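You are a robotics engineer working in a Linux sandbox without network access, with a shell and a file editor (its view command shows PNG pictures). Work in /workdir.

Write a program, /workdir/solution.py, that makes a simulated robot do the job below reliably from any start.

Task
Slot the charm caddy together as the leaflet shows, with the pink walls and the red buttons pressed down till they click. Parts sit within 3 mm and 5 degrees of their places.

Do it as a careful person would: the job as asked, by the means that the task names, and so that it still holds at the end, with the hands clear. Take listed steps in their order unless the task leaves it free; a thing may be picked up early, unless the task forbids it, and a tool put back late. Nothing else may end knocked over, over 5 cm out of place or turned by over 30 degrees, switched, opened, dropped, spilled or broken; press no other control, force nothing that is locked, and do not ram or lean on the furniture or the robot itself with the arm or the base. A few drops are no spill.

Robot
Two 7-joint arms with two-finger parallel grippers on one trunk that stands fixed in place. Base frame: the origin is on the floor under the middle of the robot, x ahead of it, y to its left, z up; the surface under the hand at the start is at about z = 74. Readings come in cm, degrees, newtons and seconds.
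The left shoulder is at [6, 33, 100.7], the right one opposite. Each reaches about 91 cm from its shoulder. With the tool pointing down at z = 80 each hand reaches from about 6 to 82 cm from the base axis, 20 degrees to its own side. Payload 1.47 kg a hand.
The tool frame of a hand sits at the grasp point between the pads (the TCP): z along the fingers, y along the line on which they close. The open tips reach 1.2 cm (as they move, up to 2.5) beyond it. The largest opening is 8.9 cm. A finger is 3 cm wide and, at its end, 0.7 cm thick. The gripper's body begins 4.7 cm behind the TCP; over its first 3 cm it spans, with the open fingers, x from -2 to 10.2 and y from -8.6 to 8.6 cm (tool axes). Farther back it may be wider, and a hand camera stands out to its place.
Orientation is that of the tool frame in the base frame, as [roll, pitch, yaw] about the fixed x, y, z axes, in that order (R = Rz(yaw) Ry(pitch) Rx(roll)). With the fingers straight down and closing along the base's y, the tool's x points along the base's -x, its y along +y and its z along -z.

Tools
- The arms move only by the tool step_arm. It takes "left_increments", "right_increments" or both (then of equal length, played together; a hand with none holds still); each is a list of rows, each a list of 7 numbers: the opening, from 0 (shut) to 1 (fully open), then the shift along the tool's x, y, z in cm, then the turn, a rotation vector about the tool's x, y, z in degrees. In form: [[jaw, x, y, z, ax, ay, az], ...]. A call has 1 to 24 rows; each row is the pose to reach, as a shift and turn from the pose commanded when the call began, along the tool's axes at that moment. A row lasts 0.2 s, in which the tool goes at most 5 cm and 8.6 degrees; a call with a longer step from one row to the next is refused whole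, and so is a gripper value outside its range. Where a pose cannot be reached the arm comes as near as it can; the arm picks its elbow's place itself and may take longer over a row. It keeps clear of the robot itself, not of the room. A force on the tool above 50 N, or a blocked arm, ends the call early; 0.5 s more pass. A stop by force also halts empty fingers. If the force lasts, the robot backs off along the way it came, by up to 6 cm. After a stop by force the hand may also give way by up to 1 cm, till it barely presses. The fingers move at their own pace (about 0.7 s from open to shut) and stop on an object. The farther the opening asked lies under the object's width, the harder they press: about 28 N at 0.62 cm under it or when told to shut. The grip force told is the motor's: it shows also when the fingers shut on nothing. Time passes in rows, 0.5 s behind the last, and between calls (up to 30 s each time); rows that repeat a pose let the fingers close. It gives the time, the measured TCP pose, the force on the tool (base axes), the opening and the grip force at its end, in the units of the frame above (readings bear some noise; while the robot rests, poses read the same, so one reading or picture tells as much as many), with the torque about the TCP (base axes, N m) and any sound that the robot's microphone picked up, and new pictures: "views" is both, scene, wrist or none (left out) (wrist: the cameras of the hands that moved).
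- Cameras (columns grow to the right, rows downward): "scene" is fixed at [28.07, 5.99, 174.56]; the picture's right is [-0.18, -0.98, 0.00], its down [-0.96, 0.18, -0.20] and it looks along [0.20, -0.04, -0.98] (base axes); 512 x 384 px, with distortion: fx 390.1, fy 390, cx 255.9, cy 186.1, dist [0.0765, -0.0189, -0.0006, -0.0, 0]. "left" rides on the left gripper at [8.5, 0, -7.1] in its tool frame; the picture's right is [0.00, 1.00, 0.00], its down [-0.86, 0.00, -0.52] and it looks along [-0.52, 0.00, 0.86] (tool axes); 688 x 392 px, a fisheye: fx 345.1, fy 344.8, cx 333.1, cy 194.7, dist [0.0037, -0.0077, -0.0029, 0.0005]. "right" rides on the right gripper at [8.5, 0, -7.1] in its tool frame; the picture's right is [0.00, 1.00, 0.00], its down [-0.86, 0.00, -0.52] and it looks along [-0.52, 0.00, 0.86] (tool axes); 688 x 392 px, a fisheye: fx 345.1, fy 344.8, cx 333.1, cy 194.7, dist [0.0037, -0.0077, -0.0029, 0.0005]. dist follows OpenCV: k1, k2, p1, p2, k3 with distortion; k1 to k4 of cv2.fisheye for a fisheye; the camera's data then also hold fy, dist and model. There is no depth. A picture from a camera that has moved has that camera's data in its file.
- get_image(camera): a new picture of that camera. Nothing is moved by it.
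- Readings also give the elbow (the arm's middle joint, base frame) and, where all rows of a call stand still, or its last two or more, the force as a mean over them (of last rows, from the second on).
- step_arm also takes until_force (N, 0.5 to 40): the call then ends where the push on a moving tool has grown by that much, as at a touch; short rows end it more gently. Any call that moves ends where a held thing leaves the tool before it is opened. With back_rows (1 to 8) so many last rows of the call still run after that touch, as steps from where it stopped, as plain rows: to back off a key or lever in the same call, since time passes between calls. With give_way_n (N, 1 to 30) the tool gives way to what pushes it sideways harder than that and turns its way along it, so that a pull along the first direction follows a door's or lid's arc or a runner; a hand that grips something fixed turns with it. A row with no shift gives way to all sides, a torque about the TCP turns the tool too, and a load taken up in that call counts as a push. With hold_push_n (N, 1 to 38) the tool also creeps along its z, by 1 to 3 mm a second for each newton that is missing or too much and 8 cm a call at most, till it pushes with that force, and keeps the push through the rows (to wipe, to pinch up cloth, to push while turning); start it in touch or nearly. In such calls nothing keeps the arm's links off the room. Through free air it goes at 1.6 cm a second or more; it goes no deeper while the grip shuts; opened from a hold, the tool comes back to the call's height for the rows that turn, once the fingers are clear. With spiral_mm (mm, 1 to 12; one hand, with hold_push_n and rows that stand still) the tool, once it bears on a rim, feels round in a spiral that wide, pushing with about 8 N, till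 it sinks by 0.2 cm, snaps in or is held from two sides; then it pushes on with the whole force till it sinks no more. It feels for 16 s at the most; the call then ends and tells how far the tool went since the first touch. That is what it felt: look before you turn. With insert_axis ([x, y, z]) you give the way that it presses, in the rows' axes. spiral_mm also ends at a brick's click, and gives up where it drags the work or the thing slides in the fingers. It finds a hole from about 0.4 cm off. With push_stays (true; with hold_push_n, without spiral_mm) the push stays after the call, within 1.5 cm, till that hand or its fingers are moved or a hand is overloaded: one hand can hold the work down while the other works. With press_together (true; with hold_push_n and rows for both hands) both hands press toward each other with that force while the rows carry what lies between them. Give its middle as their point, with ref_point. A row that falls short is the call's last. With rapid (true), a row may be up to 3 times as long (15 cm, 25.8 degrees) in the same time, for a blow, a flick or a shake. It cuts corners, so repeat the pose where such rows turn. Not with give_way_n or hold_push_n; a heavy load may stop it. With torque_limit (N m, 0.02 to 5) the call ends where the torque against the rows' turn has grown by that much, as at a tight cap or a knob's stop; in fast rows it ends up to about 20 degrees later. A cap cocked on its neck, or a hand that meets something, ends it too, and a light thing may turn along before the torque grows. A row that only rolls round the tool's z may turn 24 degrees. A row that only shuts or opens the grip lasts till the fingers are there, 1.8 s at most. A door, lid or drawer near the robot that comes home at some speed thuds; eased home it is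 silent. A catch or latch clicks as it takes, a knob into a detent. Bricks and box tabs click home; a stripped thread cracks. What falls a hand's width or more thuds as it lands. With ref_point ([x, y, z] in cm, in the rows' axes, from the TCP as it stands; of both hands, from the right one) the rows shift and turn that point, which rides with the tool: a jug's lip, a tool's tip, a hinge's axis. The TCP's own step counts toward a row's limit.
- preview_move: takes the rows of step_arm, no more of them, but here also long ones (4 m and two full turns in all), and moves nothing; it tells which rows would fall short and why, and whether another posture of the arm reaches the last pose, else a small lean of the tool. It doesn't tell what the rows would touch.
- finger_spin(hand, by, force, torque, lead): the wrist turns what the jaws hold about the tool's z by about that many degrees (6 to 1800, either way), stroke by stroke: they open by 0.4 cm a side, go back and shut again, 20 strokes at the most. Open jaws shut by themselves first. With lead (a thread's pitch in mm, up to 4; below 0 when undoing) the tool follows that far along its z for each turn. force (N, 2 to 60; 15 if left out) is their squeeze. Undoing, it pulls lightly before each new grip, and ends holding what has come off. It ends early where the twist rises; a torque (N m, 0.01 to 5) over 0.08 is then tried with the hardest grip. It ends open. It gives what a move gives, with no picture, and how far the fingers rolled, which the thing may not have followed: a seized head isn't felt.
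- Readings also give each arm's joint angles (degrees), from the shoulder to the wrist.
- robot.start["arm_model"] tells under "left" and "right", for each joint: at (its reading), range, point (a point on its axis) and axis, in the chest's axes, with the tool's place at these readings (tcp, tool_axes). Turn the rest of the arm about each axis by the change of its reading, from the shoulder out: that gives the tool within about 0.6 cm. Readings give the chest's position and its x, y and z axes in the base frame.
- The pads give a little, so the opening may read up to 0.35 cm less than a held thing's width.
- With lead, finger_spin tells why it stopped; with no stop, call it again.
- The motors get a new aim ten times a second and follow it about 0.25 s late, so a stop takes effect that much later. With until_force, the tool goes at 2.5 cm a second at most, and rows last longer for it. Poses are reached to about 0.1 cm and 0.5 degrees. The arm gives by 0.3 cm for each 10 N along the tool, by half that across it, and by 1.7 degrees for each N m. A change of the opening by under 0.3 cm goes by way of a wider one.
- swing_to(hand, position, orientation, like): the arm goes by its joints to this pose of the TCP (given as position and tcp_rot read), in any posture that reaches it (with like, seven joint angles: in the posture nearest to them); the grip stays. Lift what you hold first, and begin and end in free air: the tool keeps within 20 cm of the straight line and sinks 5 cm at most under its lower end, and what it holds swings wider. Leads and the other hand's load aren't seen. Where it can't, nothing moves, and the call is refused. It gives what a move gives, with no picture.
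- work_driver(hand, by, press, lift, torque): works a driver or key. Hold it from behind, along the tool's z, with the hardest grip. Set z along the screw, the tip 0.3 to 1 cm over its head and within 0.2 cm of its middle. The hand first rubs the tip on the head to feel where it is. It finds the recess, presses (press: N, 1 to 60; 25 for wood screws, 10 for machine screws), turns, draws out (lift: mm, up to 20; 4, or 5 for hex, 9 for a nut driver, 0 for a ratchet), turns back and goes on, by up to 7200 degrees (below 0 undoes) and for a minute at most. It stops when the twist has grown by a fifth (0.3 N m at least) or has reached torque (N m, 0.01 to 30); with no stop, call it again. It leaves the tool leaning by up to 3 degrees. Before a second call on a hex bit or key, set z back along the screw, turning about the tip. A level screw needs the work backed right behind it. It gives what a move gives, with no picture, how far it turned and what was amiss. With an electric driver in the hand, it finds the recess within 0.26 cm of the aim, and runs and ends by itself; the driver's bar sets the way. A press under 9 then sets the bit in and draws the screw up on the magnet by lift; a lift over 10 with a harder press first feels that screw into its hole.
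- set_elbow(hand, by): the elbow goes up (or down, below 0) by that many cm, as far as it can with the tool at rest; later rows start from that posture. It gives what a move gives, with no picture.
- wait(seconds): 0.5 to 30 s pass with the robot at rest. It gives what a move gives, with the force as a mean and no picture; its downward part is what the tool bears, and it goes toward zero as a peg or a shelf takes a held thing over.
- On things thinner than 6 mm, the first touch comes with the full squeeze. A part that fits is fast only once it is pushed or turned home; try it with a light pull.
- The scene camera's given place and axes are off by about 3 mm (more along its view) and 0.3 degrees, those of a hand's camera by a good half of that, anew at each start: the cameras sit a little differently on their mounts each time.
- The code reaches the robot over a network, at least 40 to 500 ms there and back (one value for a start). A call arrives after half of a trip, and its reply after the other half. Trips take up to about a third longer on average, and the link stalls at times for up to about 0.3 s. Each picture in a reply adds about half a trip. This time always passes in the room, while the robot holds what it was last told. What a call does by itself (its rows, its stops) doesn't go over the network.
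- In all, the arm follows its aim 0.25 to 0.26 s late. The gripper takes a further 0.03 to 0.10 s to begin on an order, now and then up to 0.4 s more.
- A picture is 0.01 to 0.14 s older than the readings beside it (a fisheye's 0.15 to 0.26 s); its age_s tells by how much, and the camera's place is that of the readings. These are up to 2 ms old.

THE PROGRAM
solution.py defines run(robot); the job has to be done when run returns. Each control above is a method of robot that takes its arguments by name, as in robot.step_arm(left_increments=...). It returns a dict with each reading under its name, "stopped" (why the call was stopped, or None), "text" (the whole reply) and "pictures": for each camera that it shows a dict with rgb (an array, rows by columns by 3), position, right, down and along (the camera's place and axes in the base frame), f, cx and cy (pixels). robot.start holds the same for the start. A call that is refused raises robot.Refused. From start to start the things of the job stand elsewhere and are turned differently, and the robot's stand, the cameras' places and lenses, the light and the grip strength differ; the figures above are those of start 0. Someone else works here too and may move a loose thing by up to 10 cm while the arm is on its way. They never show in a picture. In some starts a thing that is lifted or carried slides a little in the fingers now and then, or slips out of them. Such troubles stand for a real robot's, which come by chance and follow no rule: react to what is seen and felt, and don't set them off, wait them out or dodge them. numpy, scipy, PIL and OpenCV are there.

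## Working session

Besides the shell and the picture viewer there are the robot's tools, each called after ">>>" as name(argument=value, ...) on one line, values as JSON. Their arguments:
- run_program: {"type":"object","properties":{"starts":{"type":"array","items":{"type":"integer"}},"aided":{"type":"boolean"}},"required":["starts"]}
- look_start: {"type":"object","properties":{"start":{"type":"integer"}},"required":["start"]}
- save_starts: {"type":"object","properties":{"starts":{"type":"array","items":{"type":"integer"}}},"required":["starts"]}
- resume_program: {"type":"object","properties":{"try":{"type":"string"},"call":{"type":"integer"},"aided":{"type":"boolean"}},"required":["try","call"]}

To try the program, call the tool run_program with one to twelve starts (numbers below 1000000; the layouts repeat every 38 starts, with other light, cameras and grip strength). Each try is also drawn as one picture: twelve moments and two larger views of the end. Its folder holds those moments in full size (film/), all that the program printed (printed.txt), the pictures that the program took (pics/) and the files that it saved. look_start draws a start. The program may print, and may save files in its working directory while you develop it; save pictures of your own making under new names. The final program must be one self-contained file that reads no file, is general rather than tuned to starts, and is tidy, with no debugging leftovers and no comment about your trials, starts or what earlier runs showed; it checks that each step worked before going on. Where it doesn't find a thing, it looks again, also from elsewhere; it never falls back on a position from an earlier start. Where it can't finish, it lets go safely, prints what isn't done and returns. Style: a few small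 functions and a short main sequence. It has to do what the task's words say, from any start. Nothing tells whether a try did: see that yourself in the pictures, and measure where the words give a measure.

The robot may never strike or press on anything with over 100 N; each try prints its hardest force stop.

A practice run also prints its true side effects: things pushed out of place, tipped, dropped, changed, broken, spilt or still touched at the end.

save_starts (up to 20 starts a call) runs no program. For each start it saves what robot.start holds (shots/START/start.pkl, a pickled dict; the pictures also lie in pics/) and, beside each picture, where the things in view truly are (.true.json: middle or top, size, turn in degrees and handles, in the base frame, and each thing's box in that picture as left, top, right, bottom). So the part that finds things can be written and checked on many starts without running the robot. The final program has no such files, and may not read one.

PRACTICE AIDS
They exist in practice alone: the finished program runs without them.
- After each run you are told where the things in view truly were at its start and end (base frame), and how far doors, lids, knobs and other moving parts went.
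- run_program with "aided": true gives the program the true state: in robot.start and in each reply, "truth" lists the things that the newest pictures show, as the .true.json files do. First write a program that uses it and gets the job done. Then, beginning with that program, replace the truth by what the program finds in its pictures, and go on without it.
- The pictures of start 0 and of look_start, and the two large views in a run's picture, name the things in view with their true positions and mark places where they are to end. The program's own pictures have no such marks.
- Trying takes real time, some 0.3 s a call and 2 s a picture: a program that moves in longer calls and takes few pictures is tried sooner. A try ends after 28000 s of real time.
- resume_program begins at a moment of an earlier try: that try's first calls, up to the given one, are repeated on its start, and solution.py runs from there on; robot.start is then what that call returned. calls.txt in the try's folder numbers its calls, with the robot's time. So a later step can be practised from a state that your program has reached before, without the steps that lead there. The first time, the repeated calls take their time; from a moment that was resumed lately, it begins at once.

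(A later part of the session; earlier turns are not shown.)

```bash
cd /workdir && sed -n 1,330p src/e_steps.py
```

```text
# ---------------------------------------------------------------- the workplace

class Cell:
    """The robot and what it knows of the kit; clicks counts the joints heard to snap and not to pop since."""

    def __init__(self, robot):
        self.robot, self.reply, self.clicks = robot, robot.start, 0
        self.arms = [Arm(self, "left"), Arm(self, "right")]
        flat = pose(UP * TABLE)

        def racked(shape, y):
            return Part(shape, pose((0, y, TABLE + 1.2)), TABLE + 3)

        self.floor, self.long_rack = Part(FLOOR, flat), Part(LONG_RACK, flat)
        self.groups = [self.floor.group, grouped(racked(LONG_WALL, -2.5), racked(LONG_WALL, 2.5), self.long_rack),
                       grouped(racked(END_WALL, -5), racked(END_WALL, 5), racked(DIVIDER, 0), Part(END_RACK, flat)),
                       [Part(BAR, flat)], [Part(BUTTON, flat)], [Part(BUTTON, flat)]]
        self.parts = [part for group in self.groups for part in group]
        self.back, self.bench = None, None

    def call(self, control, **arguments):
        try:
            reply = getattr(self.robot, control)(**arguments)
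        except self.robot.Refused as refusal:
            raise Trouble(f"the robot refused a move ({refusal})")
        self.reply = {**self.reply, **reply}
        heard = reply.get("heard") or ""
        self.clicks -= heard.count("pop")
        for arm in self.arms:
            arm.check_hold()
        self.clicks += heard.count("snap") * ("until_force" in arguments)

    def picture(self, camera):
        self.call("get_image", camera=camera)
        return self.reply["pictures"][camera]

    def other(self, arm):
        return self.arms[arm is self.arms[0]]

    def standing(self, without=()):
        """The things on the table, not those in a hand."""
        return [part for part in self.parts if part not in without and all(arm.held is not part for arm in self.arms)]

    def carried(self):
        return [Part(arm.held.shape, arm.T @ arm.grip) for arm in self.arms if arm.held]

    def obstacles(self, without=()):
        return np.vstack([apply(part.T, part.shape.points[::3]) for part in self.standing(without)])

    def loose(self, shape=None):
        return [part for part in coloured(self.parts) if shape in (None, part.shape) and part not in self.floor.group]


def travel(cell, arm, goal):
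    """Take the hand over everything in between, to goal or as far above it as is safe; False if it gets stuck."""
    start = arm.T
    obstacles = cell.obstacles()
    way = np.linspace(start[:2, 3], goal[:2, 3], 30)
    near = norm(obstacles[:, None, :2] - way).min(1) < 12
    top = max(TABLE + 8, obstacles[near, 2].max(initial=0)) + 1.5
    points = hand_points(0.0)
    if arm.held:
        slack = 2.0 * UP * arm.held.shape.standing
        points = np.vstack([points, apply(arm.grip, arm.held.shape.corners - slack)])
    rises = [max(0, top - apply(T, points)[:, 2].min()) for T in (start, goal)]
    arrived = (rises[0] < 0.3 or arm.shift(UP * rises[0])) and arm.move(shifted(goal, UP * rises[1]), 3.0)
    arm.raise_elbow()
    return arrived


def park(cell, arm):
    """Take a hand out of the way; by its joints if it is stuck or its forearm has spun over."""
    place = [32, 42 * arm.side, 103]
    yaw = arm.bearing(place) + arm.side * np.clip(arm.wrist_turn(arm.T), 35, 325)
    stuck = norm(arm.T[:3, 3] - place) > 3 and not travel(cell, arm, tool(place, yaw))
    if stuck or (arm.spun_over and not arm.held):
        arm.shift(UP * max(0, 108 - arm.T[2, 3]), until_force=8)
        cell.call("swing_to", hand=arm.name, position=place, orientation=[180, 0, arm.bearing(place)],
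                  like=[0, -40, 0, 140, 0, 80, 0])


def go_over(cell, arm, goal):
    """Bring a hand over a pose, with the other hand out of the way."""
    park(cell, cell.other(arm))
    if (arm.spun_over and not arm.held) or not travel(cell, arm, goal):
        park(cell, arm)
        if not travel(cell, arm, goal):
            raise Trouble("the hand does not get to its place")


def come_down(cell, arm, goal):
    """Come down on a pose from straight above; False if the hand met something."""
    if norm(arm.T[:2, 3] - goal[:2, 3]) > 1.5 or norm(turn_of(inv(arm.T) @ goal)) > 12:
        go_over(cell, arm, goal)
    return arm.move(goal, until_force=4)


# ---------------------------------------------------------------- looking

def overviews(cell, forward):
    """Pictures of the whole work area from both hands and the scene camera."""
    views = []
    for arm in cell.arms:
        place = np.array([50 + forward, 15 * arm.side + 3, 108])
        arm.opening = arm.opening if arm.held else FULL_GAP
        go_over(cell, arm, tool(place, arm.bearing(place) + 22 * arm.side))
        views.append(arm.look())
    park(cell, arm)
    return views + [View(cell.picture("scene"))]


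def survey(cell, groups):
    """Find the groups; what is not seen is looked for again from other places."""
    known = [part for part in cell.standing() if all(part not in group for group in groups)]
    for forward in (0, 12, -10):
        views = overviews(cell, forward)
        for group in list(groups):
            if find(group, views, known):
                groups = [other for other in groups if other is not group]
                known += group
        if not groups:
            return
    raise Trouble(f"the {groups[0][0].shape.name} was not found")


def follow(cell, group, views, reaches):
    """Bring a group's pose up to date; False if the views don't show it near there."""
    trial, others = copies(group), cell.standing(group) + cell.carried()
    seen = fit(trial, views, reaches) and any((match(trial, view, others) or 0) > 0.55 for view in views)
    if seen:
        move_group(group, trial[0].T @ inv(group[0].T))
    return seen


def sighting(cell, arm, group, reaches=(14, 7, 3, 2)):
    """Look, and follow a group; returns the view, or None if it doesn't show the group."""
    view = arm.look()
    return view if follow(cell, group, [view], reaches) else None


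def views_around(cell, arm, centre, stations):
    """Pictures of a place with the hand turned different ways; a station is a wrist turn and an offset."""
    views = []
    for wound, offset in stations if arm.wrist_turn(arm.T) < 180 else stations[::-1]:
        yaw = arm.bearing(centre) + arm.side * wound
        go_over(cell, arm, tool(apply(pose(centre, yaw), offset), yaw))
        views.append(arm.look())
    return views


def locate(cell, part, near):
    """Find how a part lies near a place, from high up first, then from close by; measure its neighbours too."""
    others = cell.standing([part])

    def circle(centre, offset):
        arm = cell.arms[int(centre[1] < 0)]
        arm.opening = FULL_GAP
        return views_around(cell, arm, centre, [(wound, offset) for wound in (60, 180, 300)])

    views = circle(np.append(near[:2], TABLE), (-8, 0, 24))
    if not find_fallen(part, views, others, near):
        views = overviews(cell, 0) + overviews(cell, 12)
        if not any(find_fallen(part, views, others, place) for place in (near, (58, 22), (58, -22))):
            raise Trouble(f"the {part.shape.name} that fell was not found")
    close = circle(part.middle, (-4, 0, 11))
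    find_fallen(part, close + views[:3], others, part.middle)
    if part.shape is BUTTON:
        read_attitude(part, close)
    part.T = shifted(part.T, UP * max(0, TABLE - apply(part.T, part.shape.corners)[:, 2].min()))
    for other in coloured(others):
        if other is other.group[0] and not other.doubtful and norm(other.place - part.middle) < 18:
            follow(cell, other.group, [view.ignoring([part]) for view in close], (14, 7, 3, 2))
    part.doubtful = False


def refind(cell, arm, group):
    """Find a group that is no longer where it was."""
    if group[0].handled:
        locate(cell, group[0], group[0].middle)
    elif group[0].shape is BUTTON or not find(group, [arm.look(), View(cell.picture("scene"))], cell.standing(group)):
        survey(cell, [group])


def watch(cell, arm, part, grasp):
    """Measure a part's group from above and beside a grasp, so that no plate is edge-on; None if it has moved."""
    T = part.T @ grasp
    aside = 5 * T[:3, 1] * np.sign(T[:3, 1] @ (arm.shoulder - T[:3, 3]))
    go_over(cell, arm, tool(T[:3, 3] + aside + UP * 9, yaw_of(T), max(0, lean_of(T))))
    view = sighting(cell, arm, part.group)
    if view is None:
        refind(cell, arm, part.group)
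    return view if norm((part.T @ grasp - T)[:3, 3]) < 2 else None


def watch_floor(cell, arm, seat):
    """Measure the floor and what is on it from the side of a seat, with an arm that holds nothing."""
    arm.opening, tried = FULL_GAP, []
    for _ in range(4):
        tried.append(lookout(cell, arm, cell.floor.T @ seat, tried))
        if norm((tried[-1] - arm.T)[:3, 3]) > 6:
            travel(cell, arm, tried[-1])
        view = sighting(cell, arm, cell.floor.group)
        if view:
            return view
        refind(cell, arm, cell.floor.group)
    raise Trouble("the floor is not seen clearly")


def measure_grip(cell, arm, side, own):
    """Correct the held part's pose in the hand if a side view and the hand's own show that it has slid."""
    shape, seen, others = arm.held.shape, copies(cell.floor.group), cell.standing()
    fit(seen, [side], (4, 2))
    side.camera = cell.floor.T @ inv(seen[0].T) @ side.camera
    side, own = [view.ignoring(coloured(others, shape.colour)) for view in (side, own)]
    expected = arm.T @ arm.grip

    def merit(slide):
        return (match([Part(shape, expected @ pose(slide))], side, others) or 0) + 0.04 * (not any(slide))

    slides = product(range(-8, 9), [0], range(-3, 2) if shape.standing else [0])
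    held = Part(shape, expected @ pose((0, 0, 0) if merit((0, 0, 0)) > 0.9 else max(slides, key=merit)))
    fit([held], [side], (14, 7, 3), (1, 0, 1, 0, 5, 0))
    if fit([held], [side, own], (6, 3, 2), (1, 0.1, 1, 0, 5, 0)) > 50:
        slid = inv(expected) @ held.T
        if norm(slid[:3, 3]) > 0.25 or norm(turn_of(slid)) > 1:
            arm.grip = arm.grip @ slid


def calibrate(cell, arm):
    """Learn how a hand's camera really sits, from views of the floor with the hand turned different ways."""
    for _ in range(3):
        views = views_around(cell, arm, cell.floor.place, [(30, (-8, 0, 24)), (110, (0, -7, 13)), (250, (0, 7, 13))])
        mount, agreement = fit_mount(cell.floor.group, views)
        if agreement > 0.6 and all((match(cell.floor.group, view) or 1) > 0.6 for view in views):
            arm.mount = mount
            return
        refind(cell, arm, cell.floor.group)
    raise Trouble("the camera's views of the floor disagree")


# ---------------------------------------------------------------- sliding things closer

def slide(cell, part, plan, press):
    """Slide a thing over the table with the fingertips, pressing on it or hooked behind it."""
    arm, grasp = plan.arm, plan.grasp.T
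    arm.opening = plan.grasp.opening
    if coloured(part.group) and not part.handled and not watch(cell, arm, part, grasp):
        return
    come_down(cell, arm, shifted(part.T @ grasp, UP * 1.0))
    touched = not arm.shift(-UP * (1.8 if press else 1.0), 0.3, until_force=3)
    if press and touched:
        arm.shift(-UP * 0.35)
    if press == touched:
        start = arm.T
        arm.move(shifted(plan.goal @ inv(part.T) @ start, -UP * 0.35 * press), 0.6, until_force=15)
        step = arm.T @ inv(start)
        move_group(part.group, pose(step[:3, 3] * [1, 1, 0], yaw_of(step)))
    arm.shift(UP * 7)
    if coloured(part.group) and not part.handled and not sighting(cell, arm, part.group, (25, 12, 5, 2)):
        refind(cell, arm, part.group)


def plan_slide(cell, part, points, yaws, goal):
    return choose(cell, part, touches(part, apply(part.T, points), yaws, LEANS, 7.0), [goal])


def bring_floor(cell):
    """Slide the floor to where both hands can work on it."""
    for _ in range(3):
        goal = floor_goal(cell)
        if np.allclose(goal, cell.floor.T):
            return
        plan = plan_slide(cell, cell.floor, [(0, 0, 1), (3, 0, 1), (-3, 0, 1)], range(0, 360, 45), goal)
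        slide(cell, cell.floor, plan, press=True)


def bring_rack(cell):
    """Draw the long walls' rack closer if a wall is out of reach."""
    rack, arm = cell.long_rack, cell.arms[0]
    for _ in range(3):
        far = np.sign(rack.T[:3, 1] @ (rack.place - arm.shoulder))
        inward = -far * rack.T[:3, 1]
        wall = max(coloured(rack.group), key=lambda part: -inward @ part.place)
        needs = [min(arm.stretch(shifted(wall.T @ grasp.T, inward * way + UP * 3))
                     for grasp in grasps(LONG_WALL) if grasp.cost < 0.75) for way in range(15)]
        if needs[0] < 63.2:
            return
        way = np.argmax(np.array(needs) < 62.2) + 0.5
        behind = apply(inv(rack.T), wall.place)[1] + far * 3.4
        plan = plan_slide(cell, rack, [(0, behind, 4.8)], (90, 270), shifted(rack.T, inward * (way + 1.2)))
        slide(cell, rack, plan, press=False)


def return_rack(cell, home):
    rack = cell.long_rack
    if norm(rack.place - home[:3, 3]) > 2.5:
        slide(cell, rack, plan_slide(cell, rack, [(0, -2.5, 3), (0, 2.5, 3)], (90, 270), home), press=True)


# ---------------------------------------------------------------- picking up and setting down

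def take_aim(cell, arm, part, grasp):
    """Bring the open fingers just over a part and measure it; False if it has been moved meanwhile."""
    views = [watch(cell, arm, part, grasp)]
    if views[0] is None:
        return False
    fit([part], views, (8, 4, 2), (2, 0.3, 0, 0, 0, 2))
    if not come_down(cell, arm, raised(part.T @ grasp, 4)):
        return False
    if lean_of(grasp) > -12:
        planned = part.place
        views.append(sighting(cell, arm, [part]))
        if views[1] is None or norm(part.place - planned) > 0.7:
            return False
        fit([part], views, (3, 2))
    return arm.move(raised(part.T @ grasp, 3.5), until_force=4)


def close_on(arm, part, grasp):
    """Shut the fingers; False, with the fingers open again, if the part is not between them."""
    arm.set_opening(0.0)
    if abs(arm.read("finger_gap") - grasp.width) > 0.25 + 0.06 * grasp.width:
        arm.set_opening(grasp.opening)
        return False
    arm.held, arm.grip, arm.width = part, inv(grasp.T), arm.read("finger_gap")
    arm.grip[[0, 2], 3] = apply(inv(arm.T), part.place)[[0, 2]]
    part.join([])
    part.handled, part.doubtful, part.failures = True, True, []
```

```bash
cd /workdir && sed -n 330,600p src/e_steps.py; cat build.sh dev/sum.sh dev/snd.py
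```

```text
    part.handled, part.doubtful, part.failures = True, True, []
    return True


def grip(arm, part, grasp):
    """Lower the fingers round a part, shut them and lift it a little; False if that fails."""
    T = part.T @ grasp.T
    if not (arm.move(raised(T, 1), 0.6, until_force=4) and arm.move(raised(T, -grasp.deeper), 0.25, until_force=3)):
        arm.draw_back(0.1 + tip_length(grasp.width) - tip_length(grasp.opening))
    held = arm.T[2, 3] < T[2, 3] + 0.35 and close_on(arm, part, grasp)
    arm.draw_back(3, 0.8)
    return held


def pick(cell, part, plan):
    """Pick a part up as planned; False if that fails."""
    arm, planned = plan.arm, part.T @ plan.grasp.T
    arm.opening = plan.grasp.opening
    ready = come_down(cell, arm, raised(planned, 3.5)) if part.handled else take_aim(cell, arm, part, plan.grasp.T)
    if not (ready and grip(arm, part, plan.grasp)):
        part.failures.append((arm, planned))
        part.doubtful = part.handled
    return arm.held is part


def lower(arm, place, entry):
    """Lower the held part into a place, creeping where it enters and lands; returns how high over it it stops."""
    goal = place @ inv(arm.grip)
    stages = [(entry + 0.6, 2.5), (entry - 0.5, CREEP), (0.7, 0.4)] if entry > 2 else [(entry + 0.6, 2.5)]
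    for height, step in stages + [(-0.5, CREEP)]:
        if not arm.move(shifted(goal, UP * height), step, until_force=4):
            break
    return arm.T[2, 3] - goal[2, 3]


def release(arm):
    arm.held = None
    arm.set_opening(min(FULL_GAP, arm.width + 1.8))
    arm.shift(UP * 6)


def set_down(cell, arm, attitude):
    """Put the held part on a free patch of the table."""
    part, place = arm.held, free_place(cell, arm, attitude)
    come_down(cell, arm, shifted(place @ inv(arm.grip), UP * 4))
    lower(arm, place, 1.0)
    part.T, part.above = place, 0.0
    release(arm)


# ---------------------------------------------------------------- after a fall

def hand_over(cell, giver):
    """Pass a wall that is held by its edges to the other hand, which takes it by its faces; False if that fails."""
    taker, wall = cell.other(giver), giver.held
    T, grasp = meeting(cell, giver)
    go_over(cell, giver, T @ inv(giver.grip))
    taker.opening = grasp.opening
    for _ in range(2):
        wall.T = giver.T @ giver.grip
        if not travel(cell, taker, wall.T @ grasp.T @ pose((0, 0, -11))):
            break
        fit([wall], [giver.look(), taker.look()], (20, 10, 5, 2), (1, 1, 1, 8, 8, 8))
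        giver.grip, T = inv(giver.T) @ wall.T, wall.T @ grasp.T
        if taker.move(T @ pose((0, 0, -5))) and taker.move(T, 0.8, until_force=4) and close_on(taker, wall, grasp):
            giver.held = None
            giver.set_opening(giver.width + 2)
            giver.move(giver.T @ pose((0, 0, -7)))
            return True
        taker.move(taker.T @ pose((0, 0, -8)))
    return False


def set_right(cell, arm):
    """Stand a lying wall that a hand has picked up, or give a tipped button a quarter turn toward upright."""
    normal = arm.grip[:3, 1]
    if arm.held.shape is BUTTON:
        set_down(cell, arm, tool((0, 0, 0), 0, sum(STEEPEST) - lean_of(arm.T)) @ arm.grip)
    elif abs(normal[1]) < 0.25 and hand_over(cell, arm):
        set_down(cell, cell.other(arm), pose())
    else:
        set_down(cell, arm, tool((0, 0, 0), 0, np.degrees(np.arctan(-normal[0] / normal[2]))) @ arm.grip)


def make_room(cell, part):
    """Set aside what keeps the hands from a part, or draw the part out; False if neither can be done."""
    in_the_way = neighbour_in_the_way(cell, part)
    if in_the_way:
        if pick(cell, *in_the_way):
            set_down(cell, in_the_way[1].arm, pose())
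    else:
        plan = plan_drag(cell, part)
        if plan.cost > HOPELESS:
            return False
        part.handled = True
        slide(cell, part, plan, press=True)
    part.doubtful, part.failures = part.handled, []
    return True


# ---------------------------------------------------------------- assembling

PUSHES = (7, 12, 18)


def hover(cell, arm, seat):
    """Hold a part just over its seat, with the floor and the grip measured; False if that failed."""
    floor, other = cell.floor, cell.other(arm)
    for height in (KINDS[arm.held.shape].entry + 5, KINDS[arm.held.shape].entry + 1.4):
        planned = floor.place
        free = come_down(cell, arm, shifted(floor.T @ seat @ inv(arm.grip), UP * height))
        side = watch_floor(cell, other, seat)
        if not free or norm(floor.place - planned) > 1.2:
            return False
        own = arm.look()
        fit(floor.group, [side, own], (4, 2))
        if arm.held.shape is not BUTTON:
            measure_grip(cell, arm, side, own)
    return True


def insert(cell, arm, seat):
    """Put the held part into its seat (in the floor's frame); returns how high it stays, None if it isn't in."""
    kind = KINDS[arm.held.shape]
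    for nudge in [(0, 0), (0, 0), (0, 0), (0.25, 0), (-0.25, 0), (0, 0.25), (0, -0.25)]:
        height = kind.entry
        if hover(cell, arm, seat):
            clicks = cell.clicks
            height = lower(arm, cell.floor.T @ seat @ pose((*nudge, 0)), kind.entry)
            for force in PUSHES[:2]:
                if kind.clicks and cell.clicks <= clicks and height < kind.entry - 0.2:
                    arm.shift(-UP, CREEP, until_force=force)
            if kind.clicks and cell.clicks > clicks:
                return 0.0
            if height < min(1.5, kind.entry - 0.3):
                return height
        arm.shift(UP * 1.5, 0.5)
        if arm.load() > 1.7:
            arm.shift(-UP * 1.5, CREEP, until_force=4)
            return height
        arm.shift(UP * (kind.entry + 3 - height), 0.8)
    return None


def press(cell, part, force):
    """Press a part down with the shut fingertips; returns the arm, and how high the part stays over its seat."""
    top = part.shape.height + BUTTON_DOME * (part.shape is BUTTON)
    spots = apply(part.T, [(x, 0, top) for x in ((-3.6, 3.6) if part.shape is LONG_WALL else (0,))])
    _, arm, grasp, _ = choose(cell, part, touches(part, spots, range(0, 360, 90), LEANS[:7], 0.0), [part.T])
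    arm.opening, T = 0.0, part.T @ grasp.T
    if come_down(cell, arm, shifted(T, UP * (min(2, KINDS[part.shape].entry) + 0.6))):
        arm.move(shifted(T, -UP * 1.5), CREEP, until_force=4)
    arm.shift(-UP * 1.5, CREEP, until_force=force)
    height = arm.T[2, 3] - T[2, 3]
    arm.shift(UP * 5)
    return arm, height


def confirm(cell, arm, part, height):
    """Make sure, by feel and sight, that a part just let go sits in its seat; press it down if need be."""
    for force in PUSHES:
        if height > 0.25:
            arm, height = press(cell, part, force)
    seat = inv(cell.floor.T) @ part.T
    if -0.6 < height < 0.35:
        if (match([part], watch_floor(cell, cell.other(arm), seat), cell.standing([part])) or 0) > 0.55:
            return True
    part.join([])
    locate(cell, part, part.middle)
    if norm(part.middle - apply(cell.floor.T @ seat, part.shape.middle)) < 0.35:
        part.T = cell.floor.T @ seat
        part.join(cell.floor.group)
    return part in cell.floor.group


def click_home(cell):
    """Press the parts that click, the latest first, while one has not clicked or has popped out; False if in vain."""
    parts = [part for part in cell.floor.group[:0:-1] if KINDS[part.shape].clicks]
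    for force, part in product(PUSHES, parts):
        if cell.clicks < len(parts):
            press(cell, part, force)
    cell.clicks = min(cell.clicks, len(parts))
    return cell.clicks == len(parts)


def fit_part(cell, arm, seat):
    """Take the held part to its seat (in the floor's frame); False if it isn't there in the end."""
    part, floor = arm.held, cell.floor
    height = insert(cell, arm, seat)
    if height is None:
        set_down(cell, arm, pose())
        return False
    release(arm)
    part.T, part.above, part.doubtful = floor.T @ seat, 0.0, False
    part.join(floor.group)
    return confirm(cell, arm, part, height)


def attempt(cell, shape):
    """Take one step toward fitting a part of some kind; True once it is in its seat."""
    for part in cell.loose():
        if part.doubtful:
            locate(cell, part, part.middle)
    part = min(cell.loose(shape), key=lambda part: (not part.handled, part.upright, norm(part.place - cell.floor.place)))
    plan = plan_pick(cell, part)
    if plan.cost > HOPELESS and len(part.group) == 1 and make_room(cell, part):
        return False
    seat = None if plan.goal is None else inv(cell.floor.T) @ plan.goal
    if not pick(cell, part, plan):
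        return False
    return set_right(cell, plan.arm) if seat is None else fit_part(cell, plan.arm, seat)


def install(cell, shape):
    for _ in range(14):
        try:
            if attempt(cell, shape):
                return
        except Dropped as drop:
            release(drop.arm)
    raise Trouble(f"the {shape.name} could not be fitted")


def assemble(cell):
    survey(cell, cell.groups)
    cell.back = cell.obstacles()[:, 0].max() + 3
    cell.bench = cv2.convexHull(cell.obstacles()[:, :2].astype(np.float32))
    rack_home = cell.long_rack.T
    bring_rack(cell)
    drawn = cell.long_rack.T @ inv(rack_home)
    bring_floor(cell)
    for arm in cell.arms[::-1]:
        calibrate(cell, arm)
    for shape, kind in KINDS.items():
        for _ in kind.seats:
            install(cell, shape)
            clicked = click_home(cell)
        if shape is LONG_WALL:
            return_rack(cell, inv(drawn) @ cell.long_rack.T)
    if not clicked:
        raise Trouble("a wall or a button does not click")


def run(robot):
    cell = Cell(robot)
    try:
        assemble(cell)
    except Trouble as trouble:
        left_over = [part.shape.name for shape in KINDS for part in cell.loose(shape)]
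        print(f"Not finished: {trouble}. Still to be fitted: {', '.join(left_over) or 'nothing else'}.")
    for arm in sorted(cell.arms, key=lambda arm: arm.held is None):
        with suppress(Trouble):
            if arm.held:
                set_down(cell, arm, pose(yaw=-yaw_of(arm.T)) @ arm.T @ arm.grip)
            park(cell, arm)
#!/bin/sh
# build.sh [final]  : final = without the development wrappers
cd /workdir; cat src/[a-z]_*.py > solution.py
[ "$1" = final ] || cat > /tmp/tail.py <<X


import io as _io, contextlib as _cl
_run2 = run
def run(robot):
    buf = open('log.txt', 'w')
    try:
        with _cl.redirect_stdout(buf): _run2(robot)
    finally:
        buf.close(); print(''.join(l for l in open('log.txt') if not l[:6].strip().replace('.', '').isdigit())[-300:])
X
[ "$1" = final ] || cat dev/debug.py /tmp/tail.py >> solution.py
python3 -m py_compile solution.py
#!/bin/sh
for r in "$@"; do echo "== $r: $(grep -E '< insert' $r/log.txt | awk '{printf "%.2f ", $NF}') snaps $(grep -c " snap" $r/log.txt) seen $(grep -E "^ *[0-9.]+ +match " $r/log.txt | awk '{printf "%.2f ", $NF}')"; grep -E "DROPPED|STUCK|swing_to|> locate|< confirm False|SLID|Not finished|NONE|> refind|put_back|< press|grip False|take_aim False|Trouble|e[1-9][0-9.]*/.*SHORT" $r/log.txt | sed 's/J \[[^]]*\]//; s/  */ /g; s/ERR\[floor.*//' | cut -c1-150; done
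import pickle,sys,re
for run in sys.argv[1:]:
    S=pickle.load(open(run+'/shots.pkl','rb'));ev=[];cur=''
    for l in open(run+'/log.txt'):
        m=re.search(r'> install (.*)',l)
        if m: cur=m.group(1).strip()
        m=re.search(r' ((?:snap|pop|thud|click|crack)(?:, \w+)*)',l)
        if m and (' . ' in l or 'DROPPED' in l): ev.append((float(l.split()[0]),'%s(%s%s)'%(m.group(1),cur,' DROP' if 'DROPPED' in l else '')))
    last=None
    for s in S:
        if not s.get('truth'): continue
        f=[t for t in s['truth'] if t['name']=='caddy floor']
        if not f: continue
        w=sorted([t for t in s['truth'] if t['name']=='long wall' and t['centre'][2]<77.5 and sum((a-b)**2 for a,b in zip(t['centre'][:2],f[0]['centre'][:2]))<20],key=lambda t:t['centre'][0])
        z=tuple((t['centre'][2],t['tilt']) for t in w)
        if len(z)==2 and z!=last: ev.append((s['clock']+.01,str(z)));last=z
    print(run[5:],' | '.join('%.0f %s'%e for e in sorted(ev)))
```

```bash
cd /workdir && cp -r src src_v6 && ./build.sh && grep -c "x_flip\|flip" solution.py; wc -l solution.py
```

```text
0
1703 solution.py
```

>>> run_program(starts=[26,27,28,29,30,31,32,33,34,35,36,37], aided=true)

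```text
start 26: the program ran to its end; ended at 510 s after 256 calls; force stops 0; side effects: none; picture: runs/020_start26/film.png
truly, at the start (base frame, cm): caddy floor middle [65.2, 13.7, 74.5], turned -94.0 degrees; divider middle [69.8, -7.0, 77.7], turned -99.0 degrees; end wall middle [69.0, -12.0, 81.3], turned -99.0 degrees; end wall middle [70.6, -2.1, 81.3], turned -99.0 degrees; handle bar middle [50.1, 18.6, 74.5], turned -91.0 degrees; long wall middle [67.1, 38.8, 78.1], turned -88.0 degrees; long wall middle [72.1, 39.0, 78.1], turned -88.0 degrees; locking button middle [43.3, 0.8, 74.7], turned -176.0 degrees; locking button middle [53.6, 6.1, 74.7], turned 176.0 degrees; flower head middle [58.1, -52.7, 74.6], turned -59.0 degrees; flower head middle [58.2, -44.0, 74.6], turned 3.0 degrees; flower head middle [67.2, -52.3, 74.6], turned 34.0 degrees; flower head middle [67.0, -44.2, 74.6], turned -90.0 degrees; leaf collar middle [76.0, -60.0, 74.7], turned -78.0 degrees; leaf collar middle [76.0, -49.0, 74.7], turned -92.0 degrees; flower head middle [67.2, -35.6, 74.6], turned -28.0 degrees
truly, at the end (base frame, cm): caddy floor middle [65.0, 12.4, 74.5], turned -82.0 degrees; divider middle [65.0, 12.4, 77.5], turned -82.0 degrees; end wall middle [64.0, 19.5, 81.1], turned -82.0 degrees; end wall middle [66.0, 5.3, 81.1], turned -82.0 degrees; handle bar middle [65.0, 12.4, 86.0], turned -82.0 degrees; long wall middle [69.0, 13.0, 77.1], turned -82.0 degrees; long wall middle [61.1, 11.8, 77.1], turned -82.0 degrees; locking button middle [64.0, 19.5, 87.2], turned -141.0 degrees; locking button middle [66.0, 5.3, 87.2], turned 155.0 degrees; flower head middle [58.2, -44.0, 74.6], turned 3.0 degrees; address label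 middle [62.3, 55.5, 81.5], turned -90.0 degrees; flower head middle [58.1, -52.7, 74.6], turned -59.0 degrees; label feeder middle [66.1, 55.5, 77.7], turned -90.0 degrees
cpu 26 s, pictures 67

start 27: the program ran to its end; ended at 532 s after 264 calls; force stops 0; side effects: none; picture: runs/020_start27/film.png
truly, at the start (base frame, cm): caddy floor middle [74.4, -6.3, 74.5], turned 79.0 degrees; divider middle [54.2, -19.2, 77.7], turned -97.0 degrees; end wall middle [53.6, -24.2, 81.3], turned -97.0 degrees; end wall middle [54.8, -14.3, 81.3], turned -97.0 degrees; handle bar middle [50.9, 33.3, 74.5], turned 141.0 degrees; long wall middle [66.7, 24.3, 78.1], turned -85.0 degrees; long wall middle [71.7, 24.7, 78.1], turned -85.0 degrees; locking button middle [46.8, 3.1, 74.7], turned -151.0 degrees; locking button middle [46.2, -1.7, 74.7], turned -23.0 degrees; slotted block middle [54.2, -19.2, 75.5], turned -7.0 degrees; address label middle [62.3, 45.5, 81.5], turned -90.0 degrees; flower head middle [67.2, -45.5, 74.6], turned -28.0 degrees; slotted block middle [69.2, 24.5, 75.5], turned -85.0 degrees; flower head middle [58.2, -53.9, 74.6], turned 3.0 degrees; label feeder middle [66.1, 45.5, 77.7], turned -90.0 degrees; leaf collar middle [76.0, -48.0, 74.7], turned -106.0 degrees
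truly, at the end (base frame, cm): caddy floor middle [57.0, 3.0, 74.5], turned 93.0 degrees; divider middle [57.0, 3.0, 77.5], turned 93.0 degrees; end wall middle [56.6, 10.2, 81.1], turned -87.0 degrees; end wall middle [57.4, -4.2, 81.1], turned -87.0 degrees; handle bar middle [57.0, 3.0, 86.0], turned 93.0 degrees; long wall middle [61.0, 3.2, 77.1], turned -87.0 degrees; long wall middle [53.0, 2.8, 77.1], turned -87.0 degrees; locking button middle [57.4, -4.2, 87.2], turned -149.0 degrees; locking button middle [56.6, 10.2, 87.2], turned -19.0 degrees; address label middle [62.3, 45.5, 81.5], turned -90.0 degrees; flower head middle [58.2, -53.9, 74.6], turned 3.0 degrees; slotted block middle [54.2, -19.2, 75.5], turned -7.0 degrees; label feeder middle [66.1, 45.5, 77.7], turned -90.0 degrees; flower head middle [58.2, -62.6, 74.6], turned -59.0 degrees; blue tape gun middle [59.9, 60.4, 76.9], turned 10.0 degrees
cpu 26 s, pictures 68

start 28: the program ran to its end; ended at 611 s after 327 calls; force stops 0; side effects: none; picture: runs/020_start28/film.png
truly, at the start (base frame, cm): caddy floor middle [64.7, 16.6, 74.5], turned 118.0 degrees; divider middle [65.1, -8.8, 77.7], turned -52.0 degrees; end wall middle [68.2, -12.7, 81.3], turned -52.0 degrees; end wall middle [62.1, -4.8, 81.3], turned -52.0 degrees; handle bar middle [47.9, 31.3, 74.5], turned 62.0 degrees; long wall middle [58.3, 38.6, 78.1], turned -84.0 degrees; long wall middle [63.3, 39.1, 78.1], turned -84.0 degrees; locking button middle [49.6, -7.8, 74.7], turned 59.0 degrees; locking button middle [44.8, 15.3, 74.7], turned 67.0 degrees; flower head middle [53.2, -52.6, 74.6], turned -59.0 degrees; flower head middle [62.2, -52.3, 74.6], turned 34.0 degrees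; flower head middle [53.2, -43.9, 74.6], turned 3.0 degrees; flower head middle [62.1, -44.2, 74.6], turned -90.0 degrees; leaf collar middle [71.0, -60.0, 74.7], turned -78.0 degrees; leaf collar middle [71.0, -49.0, 74.7], turned -92.0 degrees; flower head middle [62.2, -35.5, 74.6], turned -28.0 degrees
truly, at the end (base frame, cm): caddy floor middle [55.8, 12.4, 74.5], turned 104.0 degrees; divider middle [55.8, 12.4, 77.5], turned 104.0 degrees; end wall middle [54.0, 19.4, 81.1], turned -76.0 degrees; end wall middle [57.5, 5.4, 81.1], turned -76.0 degrees; handle bar middle [55.7, 12.4, 86.0], turned 104.0 degrees; long wall middle [59.6, 13.3, 77.1], turned -76.0 degrees; long wall middle [51.9, 11.4, 77.1], turned -76.0 degrees; locking button middle [54.0, 19.4, 87.2], turned 104.0 degrees; locking button middle [57.5, 5.4, 87.2], turned 51.0 degrees; flower head middle [53.2, -43.9, 74.6], turned 3.0 degrees; address label middle [57.3, 55.5, 81.5], turned -90.0 degrees; flower head middle [53.2, -52.6, 74.6], turned -59.0 degrees; slotted block middle [60.6, 38.8, 75.5], turned -85.0 degrees; label feeder middle [61.1, 55.5, 77.7], turned -90.0 degrees; flower head middle [62.1, -44.2, 74.6], turned -90.0 degrees; flower head middle [62.2, -35.5, 74.6], turned -28.0 degrees
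cpu 33 s, pictures 91

start 29: the program ran to its end; ended at 511 s after 267 calls; force stops 0; side effects: none; picture: runs/020_start29/film.png
truly, at the start (base frame, cm): caddy floor middle [58.3, -5.5, 74.5], turned 20.0 degrees; divider middle [61.8, -24.7, 77.7], turned -104.0 degrees; end wall middle [60.5, -29.5, 81.3], turned -104.0 degrees; end wall middle [63.0, -19.8, 81.3], turned -104.0 degrees; handle bar middle [47.5, 17.1, 74.5], turned -102.0 degrees; long wall middle [61.9, 19.0, 78.1], turned -86.0 degrees; long wall middle [66.9, 19.3, 78.1], turned -86.0 degrees; locking button middle [56.3, 12.3, 74.7], turned 22.0 degrees; locking button middle [38.3, -13.3, 74.7], turned 100.0 degrees; slotted block middle [64.4, 19.2, 75.5], turned -86.0 degrees; address label middle [57.3, 40.5, 81.5], turned -90.0 degrees; slotted block middle [61.8, -24.7, 75.5], turned -14.0 degrees; label feeder middle [61.1, 40.5, 77.7], turned -90.0 degrees
truly, at the end (base frame, cm): caddy floor middle [58.5, -5.6, 74.5], turned 20.0 degrees; divider middle [58.5, -5.6, 77.5], turned -160.0 degrees; end wall middle [51.7, -8.1, 81.1], turned -160.0 degrees; end wall middle [65.3, -3.1, 81.1], turned -160.0 degrees; handle bar middle [58.5, -5.6, 86.0], turned -160.0 degrees; long wall middle [59.9, -9.3, 77.1], turned -160.0 degrees; long wall middle [57.1, -1.8, 77.1], turned -160.0 degrees; locking button middle [65.3, -3.1, 87.2], turned 12.0 degrees; locking button middle [51.7, -8.1, 87.2], turned 59.0 degrees; address label middle [57.3, 40.5, 81.5], turned -90.0 degrees; label feeder middle [61.1, 40.5, 77.7], turned -90.0 degrees; blue tape gun middle [54.9, 55.4, 76.9], turned 10.0 degrees; flower head middle [53.2, -58.9, 74.6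], turned 3.0 degrees; flower head middle [62.2, -50.5, 74.6], turned -28.0 degrees; flower head middle [53.2, -67.6, 74.6], turned -59.0 degrees; slotted block middle [61.8, -24.7, 75.5], turned -14.0 degrees
truly, parts that move: brown carton right bottom flap turns from 90 (shut) to 0 (open) degrees: -0 at the start, -0 to -0 on the way, -0 at the end
cpu 30 s, pictures 75

start 30: the program ran to its end; ended at 580 s after 276 calls; force stops 0; side effects: none; picture: runs/020_start30/film.png
truly, at the start (base frame, cm): caddy floor middle [68.3, 1.1, 74.5], turned 178.0 degrees; divider middle [55.8, -16.5, 77.7], turned -94.0 degrees; end wall middle [55.5, -21.5, 81.3], turned -94.0 degrees; end wall middle [56.1, -11.5, 81.3], turned -94.0 degrees; handle bar middle [41.9, -1.1, 74.5], turned 93.0 degrees; long wall middle [50.7, 19.1, 78.1], turned -64.0 degrees; long wall middle [55.3, 21.2, 78.1], turned -64.0 degrees; locking button middle [48.3, 5.4, 74.7], turned 61.0 degrees; locking button middle [54.5, -0.8, 74.7], turned 115.0 degrees; slotted block middle [53.0, 20.1, 75.5], turned -64.0 degrees; slotted block middle [55.8, -16.5, 75.5], turned -4.0 degrees; address label middle [62.3, 40.5, 81.5], turned -90.0 degrees; label feeder middle [66.1, 40.5, 77.7], turned -90.0 degrees
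truly, at the end (base frame, cm): caddy floor middle [65.1, 2.8, 74.5], turned 133.0 degrees; divider middle [65.2, 2.8, 77.5], turned -47.0 degrees; end wall middle [60.2, 8.0, 81.1], turned -47.0 degrees; end wall middle [70.1, -2.5, 81.1], turned -47.0 degrees; handle bar middle [65.2, 2.8, 86.0], turned 133.0 degrees; long wall middle [62.2, 0.0, 77.1], turned -47.0 degrees; long wall middle [68.1, 5.5, 77.1], turned -47.0 degrees; locking button middle [60.2, 8.0, 87.2], turned 74.0 degrees; locking button middle [70.1, -2.5, 87.2], turned -111.0 degrees; address label middle [62.3, 40.5, 81.5], turned -90.0 degrees; slotted block middle [52.9, 20.1, 75.5], turned -65.0 degrees; flower head middle [58.2, -58.9, 74.6], turned 3.0 degrees; blue tape gun middle [59.9, 55.4, 76.9], turned 10.0 degrees; label feeder middle [66.1, 40.5, 77.7], turned -90.0 degrees; slotted block middle [55.8, -16.5, 75.5], turned -4.0 degrees
cpu 31 s, pictures 75

start 31: the program ran to its end; ended at 691 s after 346 calls; force stops 0; side effects: none; picture: runs/020_start31/film.png
truly, at the start (base frame, cm): caddy floor middle [65.8, -3.5, 74.5], turned -13.0 degrees; divider middle [72.9, -22.5, 77.7], turned -128.0 degrees; end wall middle [69.9, -26.4, 81.3], turned -128.0 degrees; end wall middle [76.0, -18.5, 81.3], turned -128.0 degrees; handle bar middle [62.6, 23.9, 74.5], turned 70.0 degrees; long wall middle [73.2, 17.4, 78.1], turned -108.0 degrees; long wall middle [77.9, 15.9, 78.1], turned -108.0 degrees; locking button middle [62.5, 9.0, 74.7], turned 48.0 degrees; locking button middle [52.8, -15.1, 74.7], turned 119.0 degrees; slotted block middle [72.9, -22.5, 75.5], turned -38.0 degrees; address label middle [72.3, 35.5, 81.5], turned -90.0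 degrees; slotted block middle [75.6, 16.7, 75.5], turned -108.0 degrees
truly, at the end (base frame, cm): caddy floor middle [59.0, -2.8, 74.5], turned -14.0 degrees; divider middle [59.0, -2.7, 77.5], turned -14.0 degrees; end wall middle [52.0, -1.0, 81.1], turned -14.0 degrees; end wall middle [66.0, -4.5, 81.1], turned -14.0 degrees; handle bar middle [59.0, -2.8, 86.0], turned -14.0 degrees; long wall middle [59.9, 1.1, 77.1], turned 166.0 degrees; long wall middle [58.1, -6.6, 77.1], turned 166.0 degrees; locking button middle [66.0, -4.5, 87.2], turned 94.0 degrees; locking button middle [51.9, -1.0, 87.2], turned 138.0 degrees
truly, parts that move: brown carton right bottom flap turns from 90 (shut) to 0 (open) degrees: -0 at the start, -0 to -0 on the way, -0 at the end; brown carton right wall turns from 90 (shut) to 0 (open) degrees: 2 at the start, 2 to 2 on the way, 2 at the end
cpu 41 s, pictures 91

start 32: the program ran to its end; ended at 582 s after 319 calls; force stops 0; side effects: none; picture: runs/020_start32/film.png
truly, at the start (base frame, cm): caddy floor middle [52.4, 0.9, 74.5], turned -98.0 degrees; divider middle [52.8, -18.9, 77.7], turned -91.0 degrees; end wall middle [52.7, -23.9, 81.3], turned -91.0 degrees; end wall middle [52.9, -13.9, 81.3], turned -91.0 degrees; handle bar middle [42.0, 25.4, 74.5], turned 133.0 degrees; long wall middle [54.7, 24.3, 78.1], turned -76.0 degrees; long wall middle [59.5, 25.5, 78.1], turned -76.0 degrees; locking button middle [64.6, -26.5, 74.7], turned -104.0 degrees; locking button middle [76.4, -21.1, 74.7], turned 75.0 degrees; slotted block middle [52.8, -18.9, 75.5], turned -1.0 degrees; slotted block middle [57.1, 24.9, 75.5], turned -76.0 degrees
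truly, at the end (base frame, cm): caddy floor middle [52.2, 0.6, 74.5], turned -97.0 degrees; divider middle [52.2, 0.6, 77.5], turned 83.0 degrees; end wall middle [51.4, -6.6, 81.1], turned -97.0 degrees; end wall middle [53.2, 7.8, 81.1], turned -97.0 degrees; handle bar middle [52.3, 0.6, 86.0], turned 83.0 degrees; long wall middle [56.2, 0.1, 77.1], turned -97.0 degrees; long wall middle [48.3, 1.1, 77.1], turned -97.0 degrees; locking button middle [53.2, 7.8, 87.2], turned -81.0 degrees; locking button middle [51.4, -6.6, 87.2], turned 97.0 degrees; address label middle [57.3, 45.5, 81.5], turned -90.0 degrees; flower head middle [53.2, -53.9, 74.6], turned 3.0 degrees; label feeder middle [61.1, 45.5, 77.7], turned -90.0 degrees; flower head middle [53.2, -62.6, 74.6], turned -59.0 degrees; blue tape gun middle [54.9, 60.4, 76.9], turned 10.0 degrees; slotted block middle [57.1, 24.9, 75.5], turned -76.0 degrees; flower head middle [62.2, -45.5, 74.6], turned -28.0 degrees
cpu 44 s, pictures 92

start 33: the program ran to its end; ended at 598 s after 274 calls; force stops 0; side effects: none; picture: runs/020_start33/film.png
truly, at the start (base frame, cm): caddy floor middle [67.1, 1.1, 74.5], turned -75.0 degrees; divider middle [60.2, -24.9, 77.7], turned -87.0 degrees; end wall middle [60.5, -29.9, 81.3], turned -87.0 degrees; end wall middle [60.0, -19.9, 81.3], turned -87.0 degrees; handle bar middle [46.2, 5.9, 74.5], turned 165.0 degrees; long wall middle [48.4, 23.0, 78.1], turned -107.0 degrees; long wall middle [53.1, 21.5, 78.1], turned -107.0 degrees; locking button middle [45.7, -5.2, 74.7], turned 175.0 degrees; locking button middle [47.8, -24.6, 74.7], turned 73.0 degrees; slotted block middle [50.8, 22.3, 75.5], turned -107.0 degrees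; slotted block middle [60.2, -24.9, 75.5], turned 3.0 degrees; address label middle [57.3, 40.5, 81.5], turned -90.0 degrees; flower head middle [62.2, -50.5, 74.6], turned -28.0 degrees; label feeder middle [61.1, 40.5, 77.7], turned -90.0 degrees; flower head middle [53.2, -58.9, 74.6], turned 3.0 degrees; leaf collar middle [71.0, -53.0, 74.7], turned -106.0 degrees
truly, at the end (base frame, cm): caddy floor middle [63.2, 4.4, 74.5], turned -74.0 degrees; divider middle [63.2, 4.4, 77.5], turned -74.0 degrees; end wall middle [61.3, 11.3, 81.1], turned -74.0 degrees; end wall middle [65.2, -2.5, 81.1], turned -74.0 degrees; handle bar middle [63.2, 4.4, 86.0], turned 106.0 degrees; long wall middle [59.4, 3.3, 77.1], turned -74.0 degrees; long wall middle [67.1, 5.5, 77.1], turned -74.0 degrees; locking button middle [65.2, -2.5, 87.2], turned 161.0 degrees; locking button middle [61.3, 11.3, 87.2], turned 89.0 degrees; address label middle [57.3, 40.5, 81.5], turned -90.0 degrees; label feeder middle [61.1, 40.5, 77.7], turned -90.0 degrees; slotted block middle [50.7, 22.3, 75.5], turned -107.0 degrees; blue tape gun middle [54.9, 55.4, 76.9], turned 10.0 degrees; flower head middle [53.2, -58.9, 74.6], turned 3.0 degrees; flower head middle [62.2, -50.5, 74.6], turned -28.0 degrees; slotted block middle [60.2, -24.8, 75.5], turned 3.0 degrees
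truly, parts that move: brown carton right bottom flap turns from 90 (shut) to 0 (open) degrees: -0 at the start, -0 to -0 on the way, -0 at the end
cpu 40 s, pictures 73

start 34: the program ran to its end; ended at 552 s after 301 calls; force stops 0; side effects: none; picture: runs/020_start34/film.png
truly, at the start (base frame, cm): caddy floor middle [60.1, 13.4, 74.5], turned 161.0 degrees; divider middle [57.1, -6.0, 77.7], turned -79.0 degrees; end wall middle [58.0, -10.9, 81.3], turned -79.0 degrees; end wall middle [56.1, -1.1, 81.3], turned -79.0 degrees; handle bar middle [51.1, 41.7, 74.5], turned 91.0 degrees; long wall middle [59.8, 34.6, 78.1], turned -58.0 degrees; long wall middle [64.1, 37.2, 78.1], turned -58.0 degrees; locking button middle [43.3, 7.9, 74.7], turned 78.0 degrees; locking button middle [47.0, -4.5, 74.7], turned 85.0 degrees; slotted block middle [57.1, -6.0, 75.5], turned 11.0 degrees; slotted block middle [61.9, 35.9, 75.5], turned -58.0 degrees; flower head middle [67.2, -35.6, 74.6], turned -28.0 degrees
truly, at the end (base frame, cm): caddy floor middle [60.3, 13.5, 74.5], turned 161.0 degrees; divider middle [60.2, 13.5, 77.5], turned -19.0 degrees; end wall middle [53.4, 15.8, 81.1], turned -19.0 degrees; end wall middle [67.1, 11.2, 81.1], turned -19.0 degrees; handle bar middle [60.3, 13.5, 86.0], turned -19.0 degrees; long wall middle [61.5, 17.3, 77.1], turned -18.0 degrees; long wall middle [59.0, 9.7, 77.1], turned -19.0 degrees; locking button middle [67.1, 11.2, 87.2], turned 81.0 degrees; locking button middle [53.5, 15.8, 87.2], turned 66.0 degrees; flower head middle [58.2, -44.0, 74.6], turned 3.0 degrees; address label middle [62.3, 55.5, 81.5], turned -90.0 degrees; flower head middle [58.1, -52.7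, 74.6], turned -59.0 degrees; slotted block middle [61.9, 35.9, 75.5], turned -58.0 degrees; label feeder middle [66.1, 55.5, 77.7], turned -90.0 degrees
truly, parts that move: brown carton right bottom flap turns from 90 (shut) to 0 (open) degrees: -0 at the start, -0 to -0 on the way, -0 at the end
cpu 35 s, pictures 85

start 35: the program ran to its end; ended at 790 s after 342 calls; force stops 0; side effects: none; picture: runs/020_start35/film.png
truly, at the start (base frame, cm): caddy floor middle [61.5, 7.0, 74.5], turned -38.0 degrees; divider middle [61.3, -15.7, 77.7], turned -91.0 degrees; end wall middle [61.2, -20.7, 81.3], turned -91.0 degrees; end wall middle [61.4, -10.7, 81.3], turned -91.0 degrees; handle bar middle [43.3, 28.8, 74.5], turned 62.0 degrees; long wall middle [57.7, 34.0, 78.1], turned -126.0 degrees; long wall middle [61.8, 31.0, 78.1], turned -126.0 degrees; locking button middle [38.7, -7.1, 74.7], turned -99.0 degrees; locking button middle [44.9, 10.8, 74.7], turned -60.0 degrees; slotted block middle [61.3, -15.7, 75.5], turned -1.0 degrees; slotted block middle [59.8, 32.5, 75.5], turned -126.0 degrees; address label middle [57.3, 50.5, 81.5], turned -90.0 degrees; label feeder middle [61.1, 50.5, 77.7], turned -90.0 degrees; flower head middle [62.2, -40.6, 74.6], turned -28.0 degrees
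truly, at the end (base frame, cm): caddy floor middle [61.3, 7.4, 74.5], turned -39.0 degrees; divider middle [61.3, 7.4, 77.5], turned -39.0 degrees; end wall middle [55.7, 11.9, 81.1], turned -39.0 degrees; end wall middle [66.9, 2.9, 81.1], turned -39.0 degrees; handle bar middle [61.3, 7.4, 86.0], turned -39.0 degrees; long wall middle [58.8, 4.3, 77.1], turned 141.0 degrees; long wall middle [63.8, 10.5, 77.1], turned 141.0 degrees; locking button middle [55.7, 11.9, 87.2], turned -23.0 degrees; locking button middle [66.9, 2.9, 87.2], turned -39.0 degrees; address label middle [57.3, 50.5, 81.5], turned -90.0 degrees; flower head middle [53.2, -49.0, 74.6], turned 3.0 degrees; flower head middle [53.1, -57.7, 74.6], turned -59.0 degrees; label feeder middle [61.1, 50.5, 77.7], turned -90.0 degrees; slotted block middle [59.8, 32.5, 75.5], turned -126.0 degrees; flower head middle [62.2, -40.6, 74.6], turned -28.0 degrees; flower head middle [62.0, -49.2, 74.6], turned -90.0 degrees
solution.py:1663: RuntimeWarning: invalid value encountered in arccos
  _post('find_fallen', lambda r, p, *a: '%s %s tilt %.0f %s' % (r, p.middle, np.degrees(np.arccos(p.T[2, 2])), terr(p)))
cpu 62 s, pictures 91

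start 36: the program ran to its end; ended at 687 s after 305 calls; force stops 0; side effects: none; picture: runs/020_start36/film.png
truly, at the start (base frame, cm): caddy floor middle [68.0, -9.8, 74.5], turned -78.0 degrees; divider middle [73.6, -29.0, 77.7], turned -90.0 degrees; end wall middle [73.6, -34.0, 81.3], turned -90.0 degrees; end wall middle [73.6, -24.0, 81.3], turned -90.0 degrees; handle bar middle [57.1, 15.9, 74.5], turned -116.0 degrees; long wall middle [67.4, 17.3, 78.1], turned -88.0 degrees; long wall middle [72.4, 17.5, 78.1], turned -88.0 degrees; locking button middle [57.0, 2.7, 74.7], turned 108.0 degrees; locking button middle [55.3, -16.1, 74.7], turned 99.0 degrees; slotted block middle [69.9, 17.4, 75.5], turned -88.0 degrees; address label middle [67.3, 35.5, 81.5], turned -90.0 degrees; label feeder middle [71.1, 35.5, 77.7], turned -90.0 degrees
truly, at the end (base frame, cm): caddy floor middle [62.0, -9.4, 74.5], turned -65.0 degrees; divider middle [61.9, -9.4, 77.5], turned -64.0 degrees; end wall middle [58.9, -2.9, 81.1], turned -65.0 degrees; end wall middle [65.0, -15.8, 81.1], turned -65.0 degrees; handle bar middle [61.9, -9.4, 86.0], turned -64.0 degrees; long wall middle [65.6, -7.6, 77.1], turned -64.0 degrees; long wall middle [58.3, -11.1, 77.1], turned -65.0 degrees; locking button middle [58.9, -2.9, 87.2], turned 103.0 degrees; locking button middle [65.0, -15.8, 87.2], turned 124.0 degrees; address label middle [67.3, 35.5, 81.5], turned -90.0 degrees; blue tape gun middle [64.9, 50.4, 76.9], turned 10.0 degrees
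cpu 29 s, pictures 77

start 37: the program ran to its end; ended at 537 s after 271 calls; force stops 0; side effects: none; picture: runs/020_start37/film.png
truly, at the start (base frame, cm): caddy floor middle [57.8, 7.8, 74.5], turned -86.0 degrees; divider middle [63.5, -13.9, 77.7], turned -67.0 degrees; end wall middle [65.5, -18.5, 81.3], turned -67.0 degrees; end wall middle [61.6, -9.3, 81.3], turned -67.0 degrees; handle bar middle [43.6, 14.6, 74.5], turned -67.0 degrees; long wall middle [58.5, 28.2, 78.1], turned -92.0 degrees; long wall middle [63.5, 28.0, 78.1], turned -92.0 degrees; locking button middle [41.1, -8.5, 74.7], turned 88.0 degrees; locking button middle [37.6, -17.5, 74.7], turned -178.0 degrees; slotted block middle [61.0, 28.1, 75.5], turned -92.0 degrees; slotted block middle [63.5, -13.9, 75.5], turned 23.0 degrees; address label middle [57.3, 50.5, 81.5], turned -90.0 degrees; flower head middle [62.2, -40.5, 74.6], turned -28.0 degrees; label feeder middle [61.1, 50.5, 77.7], turned -90.0 degrees; flower head middle [53.2, -48.9, 74.6], turned 3.0 degrees; flower head middle [62.1, -49.2, 74.6], turned -90.0 degrees
truly, at the end (base frame, cm): caddy floor middle [58.1, 7.5, 74.5], turned -88.0 degrees; divider middle [58.1, 7.5, 77.5], turned -88.0 degrees; end wall middle [57.9, 14.7, 81.1], turned -88.0 degrees; end wall middle [58.4, 0.3, 81.1], turned -88.0 degrees; handle bar middle [58.1, 7.5, 86.0], turned -88.0 degrees; long wall middle [62.1, 7.6, 77.1], turned -88.0 degrees; long wall middle [54.1, 7.3, 77.1], turned -88.0 degrees; locking button middle [58.4, 0.3, 87.2], turned 59.0 degrees; locking button middle [57.9, 14.8, 87.2], turned -147.0 degrees; address label middle [57.3, 50.5, 81.5], turned -90.0 degrees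; flower head middle [53.2, -48.9, 74.6], turned 3.0 degrees; flower head middle [53.2, -57.6, 74.6], turned -59.0 degrees; label feeder middle [61.1, 50.5, 77.7], turned -90.0 degrees; flower head middle [62.2, -40.5, 74.6], turned -28.0 degrees; flower head middle [62.1, -49.2, 74.6], turned -90.0 degrees; slotted block middle [61.0, 28.1, 75.5], turned -92.0 degrees
cpu 28 s, pictures 73
```

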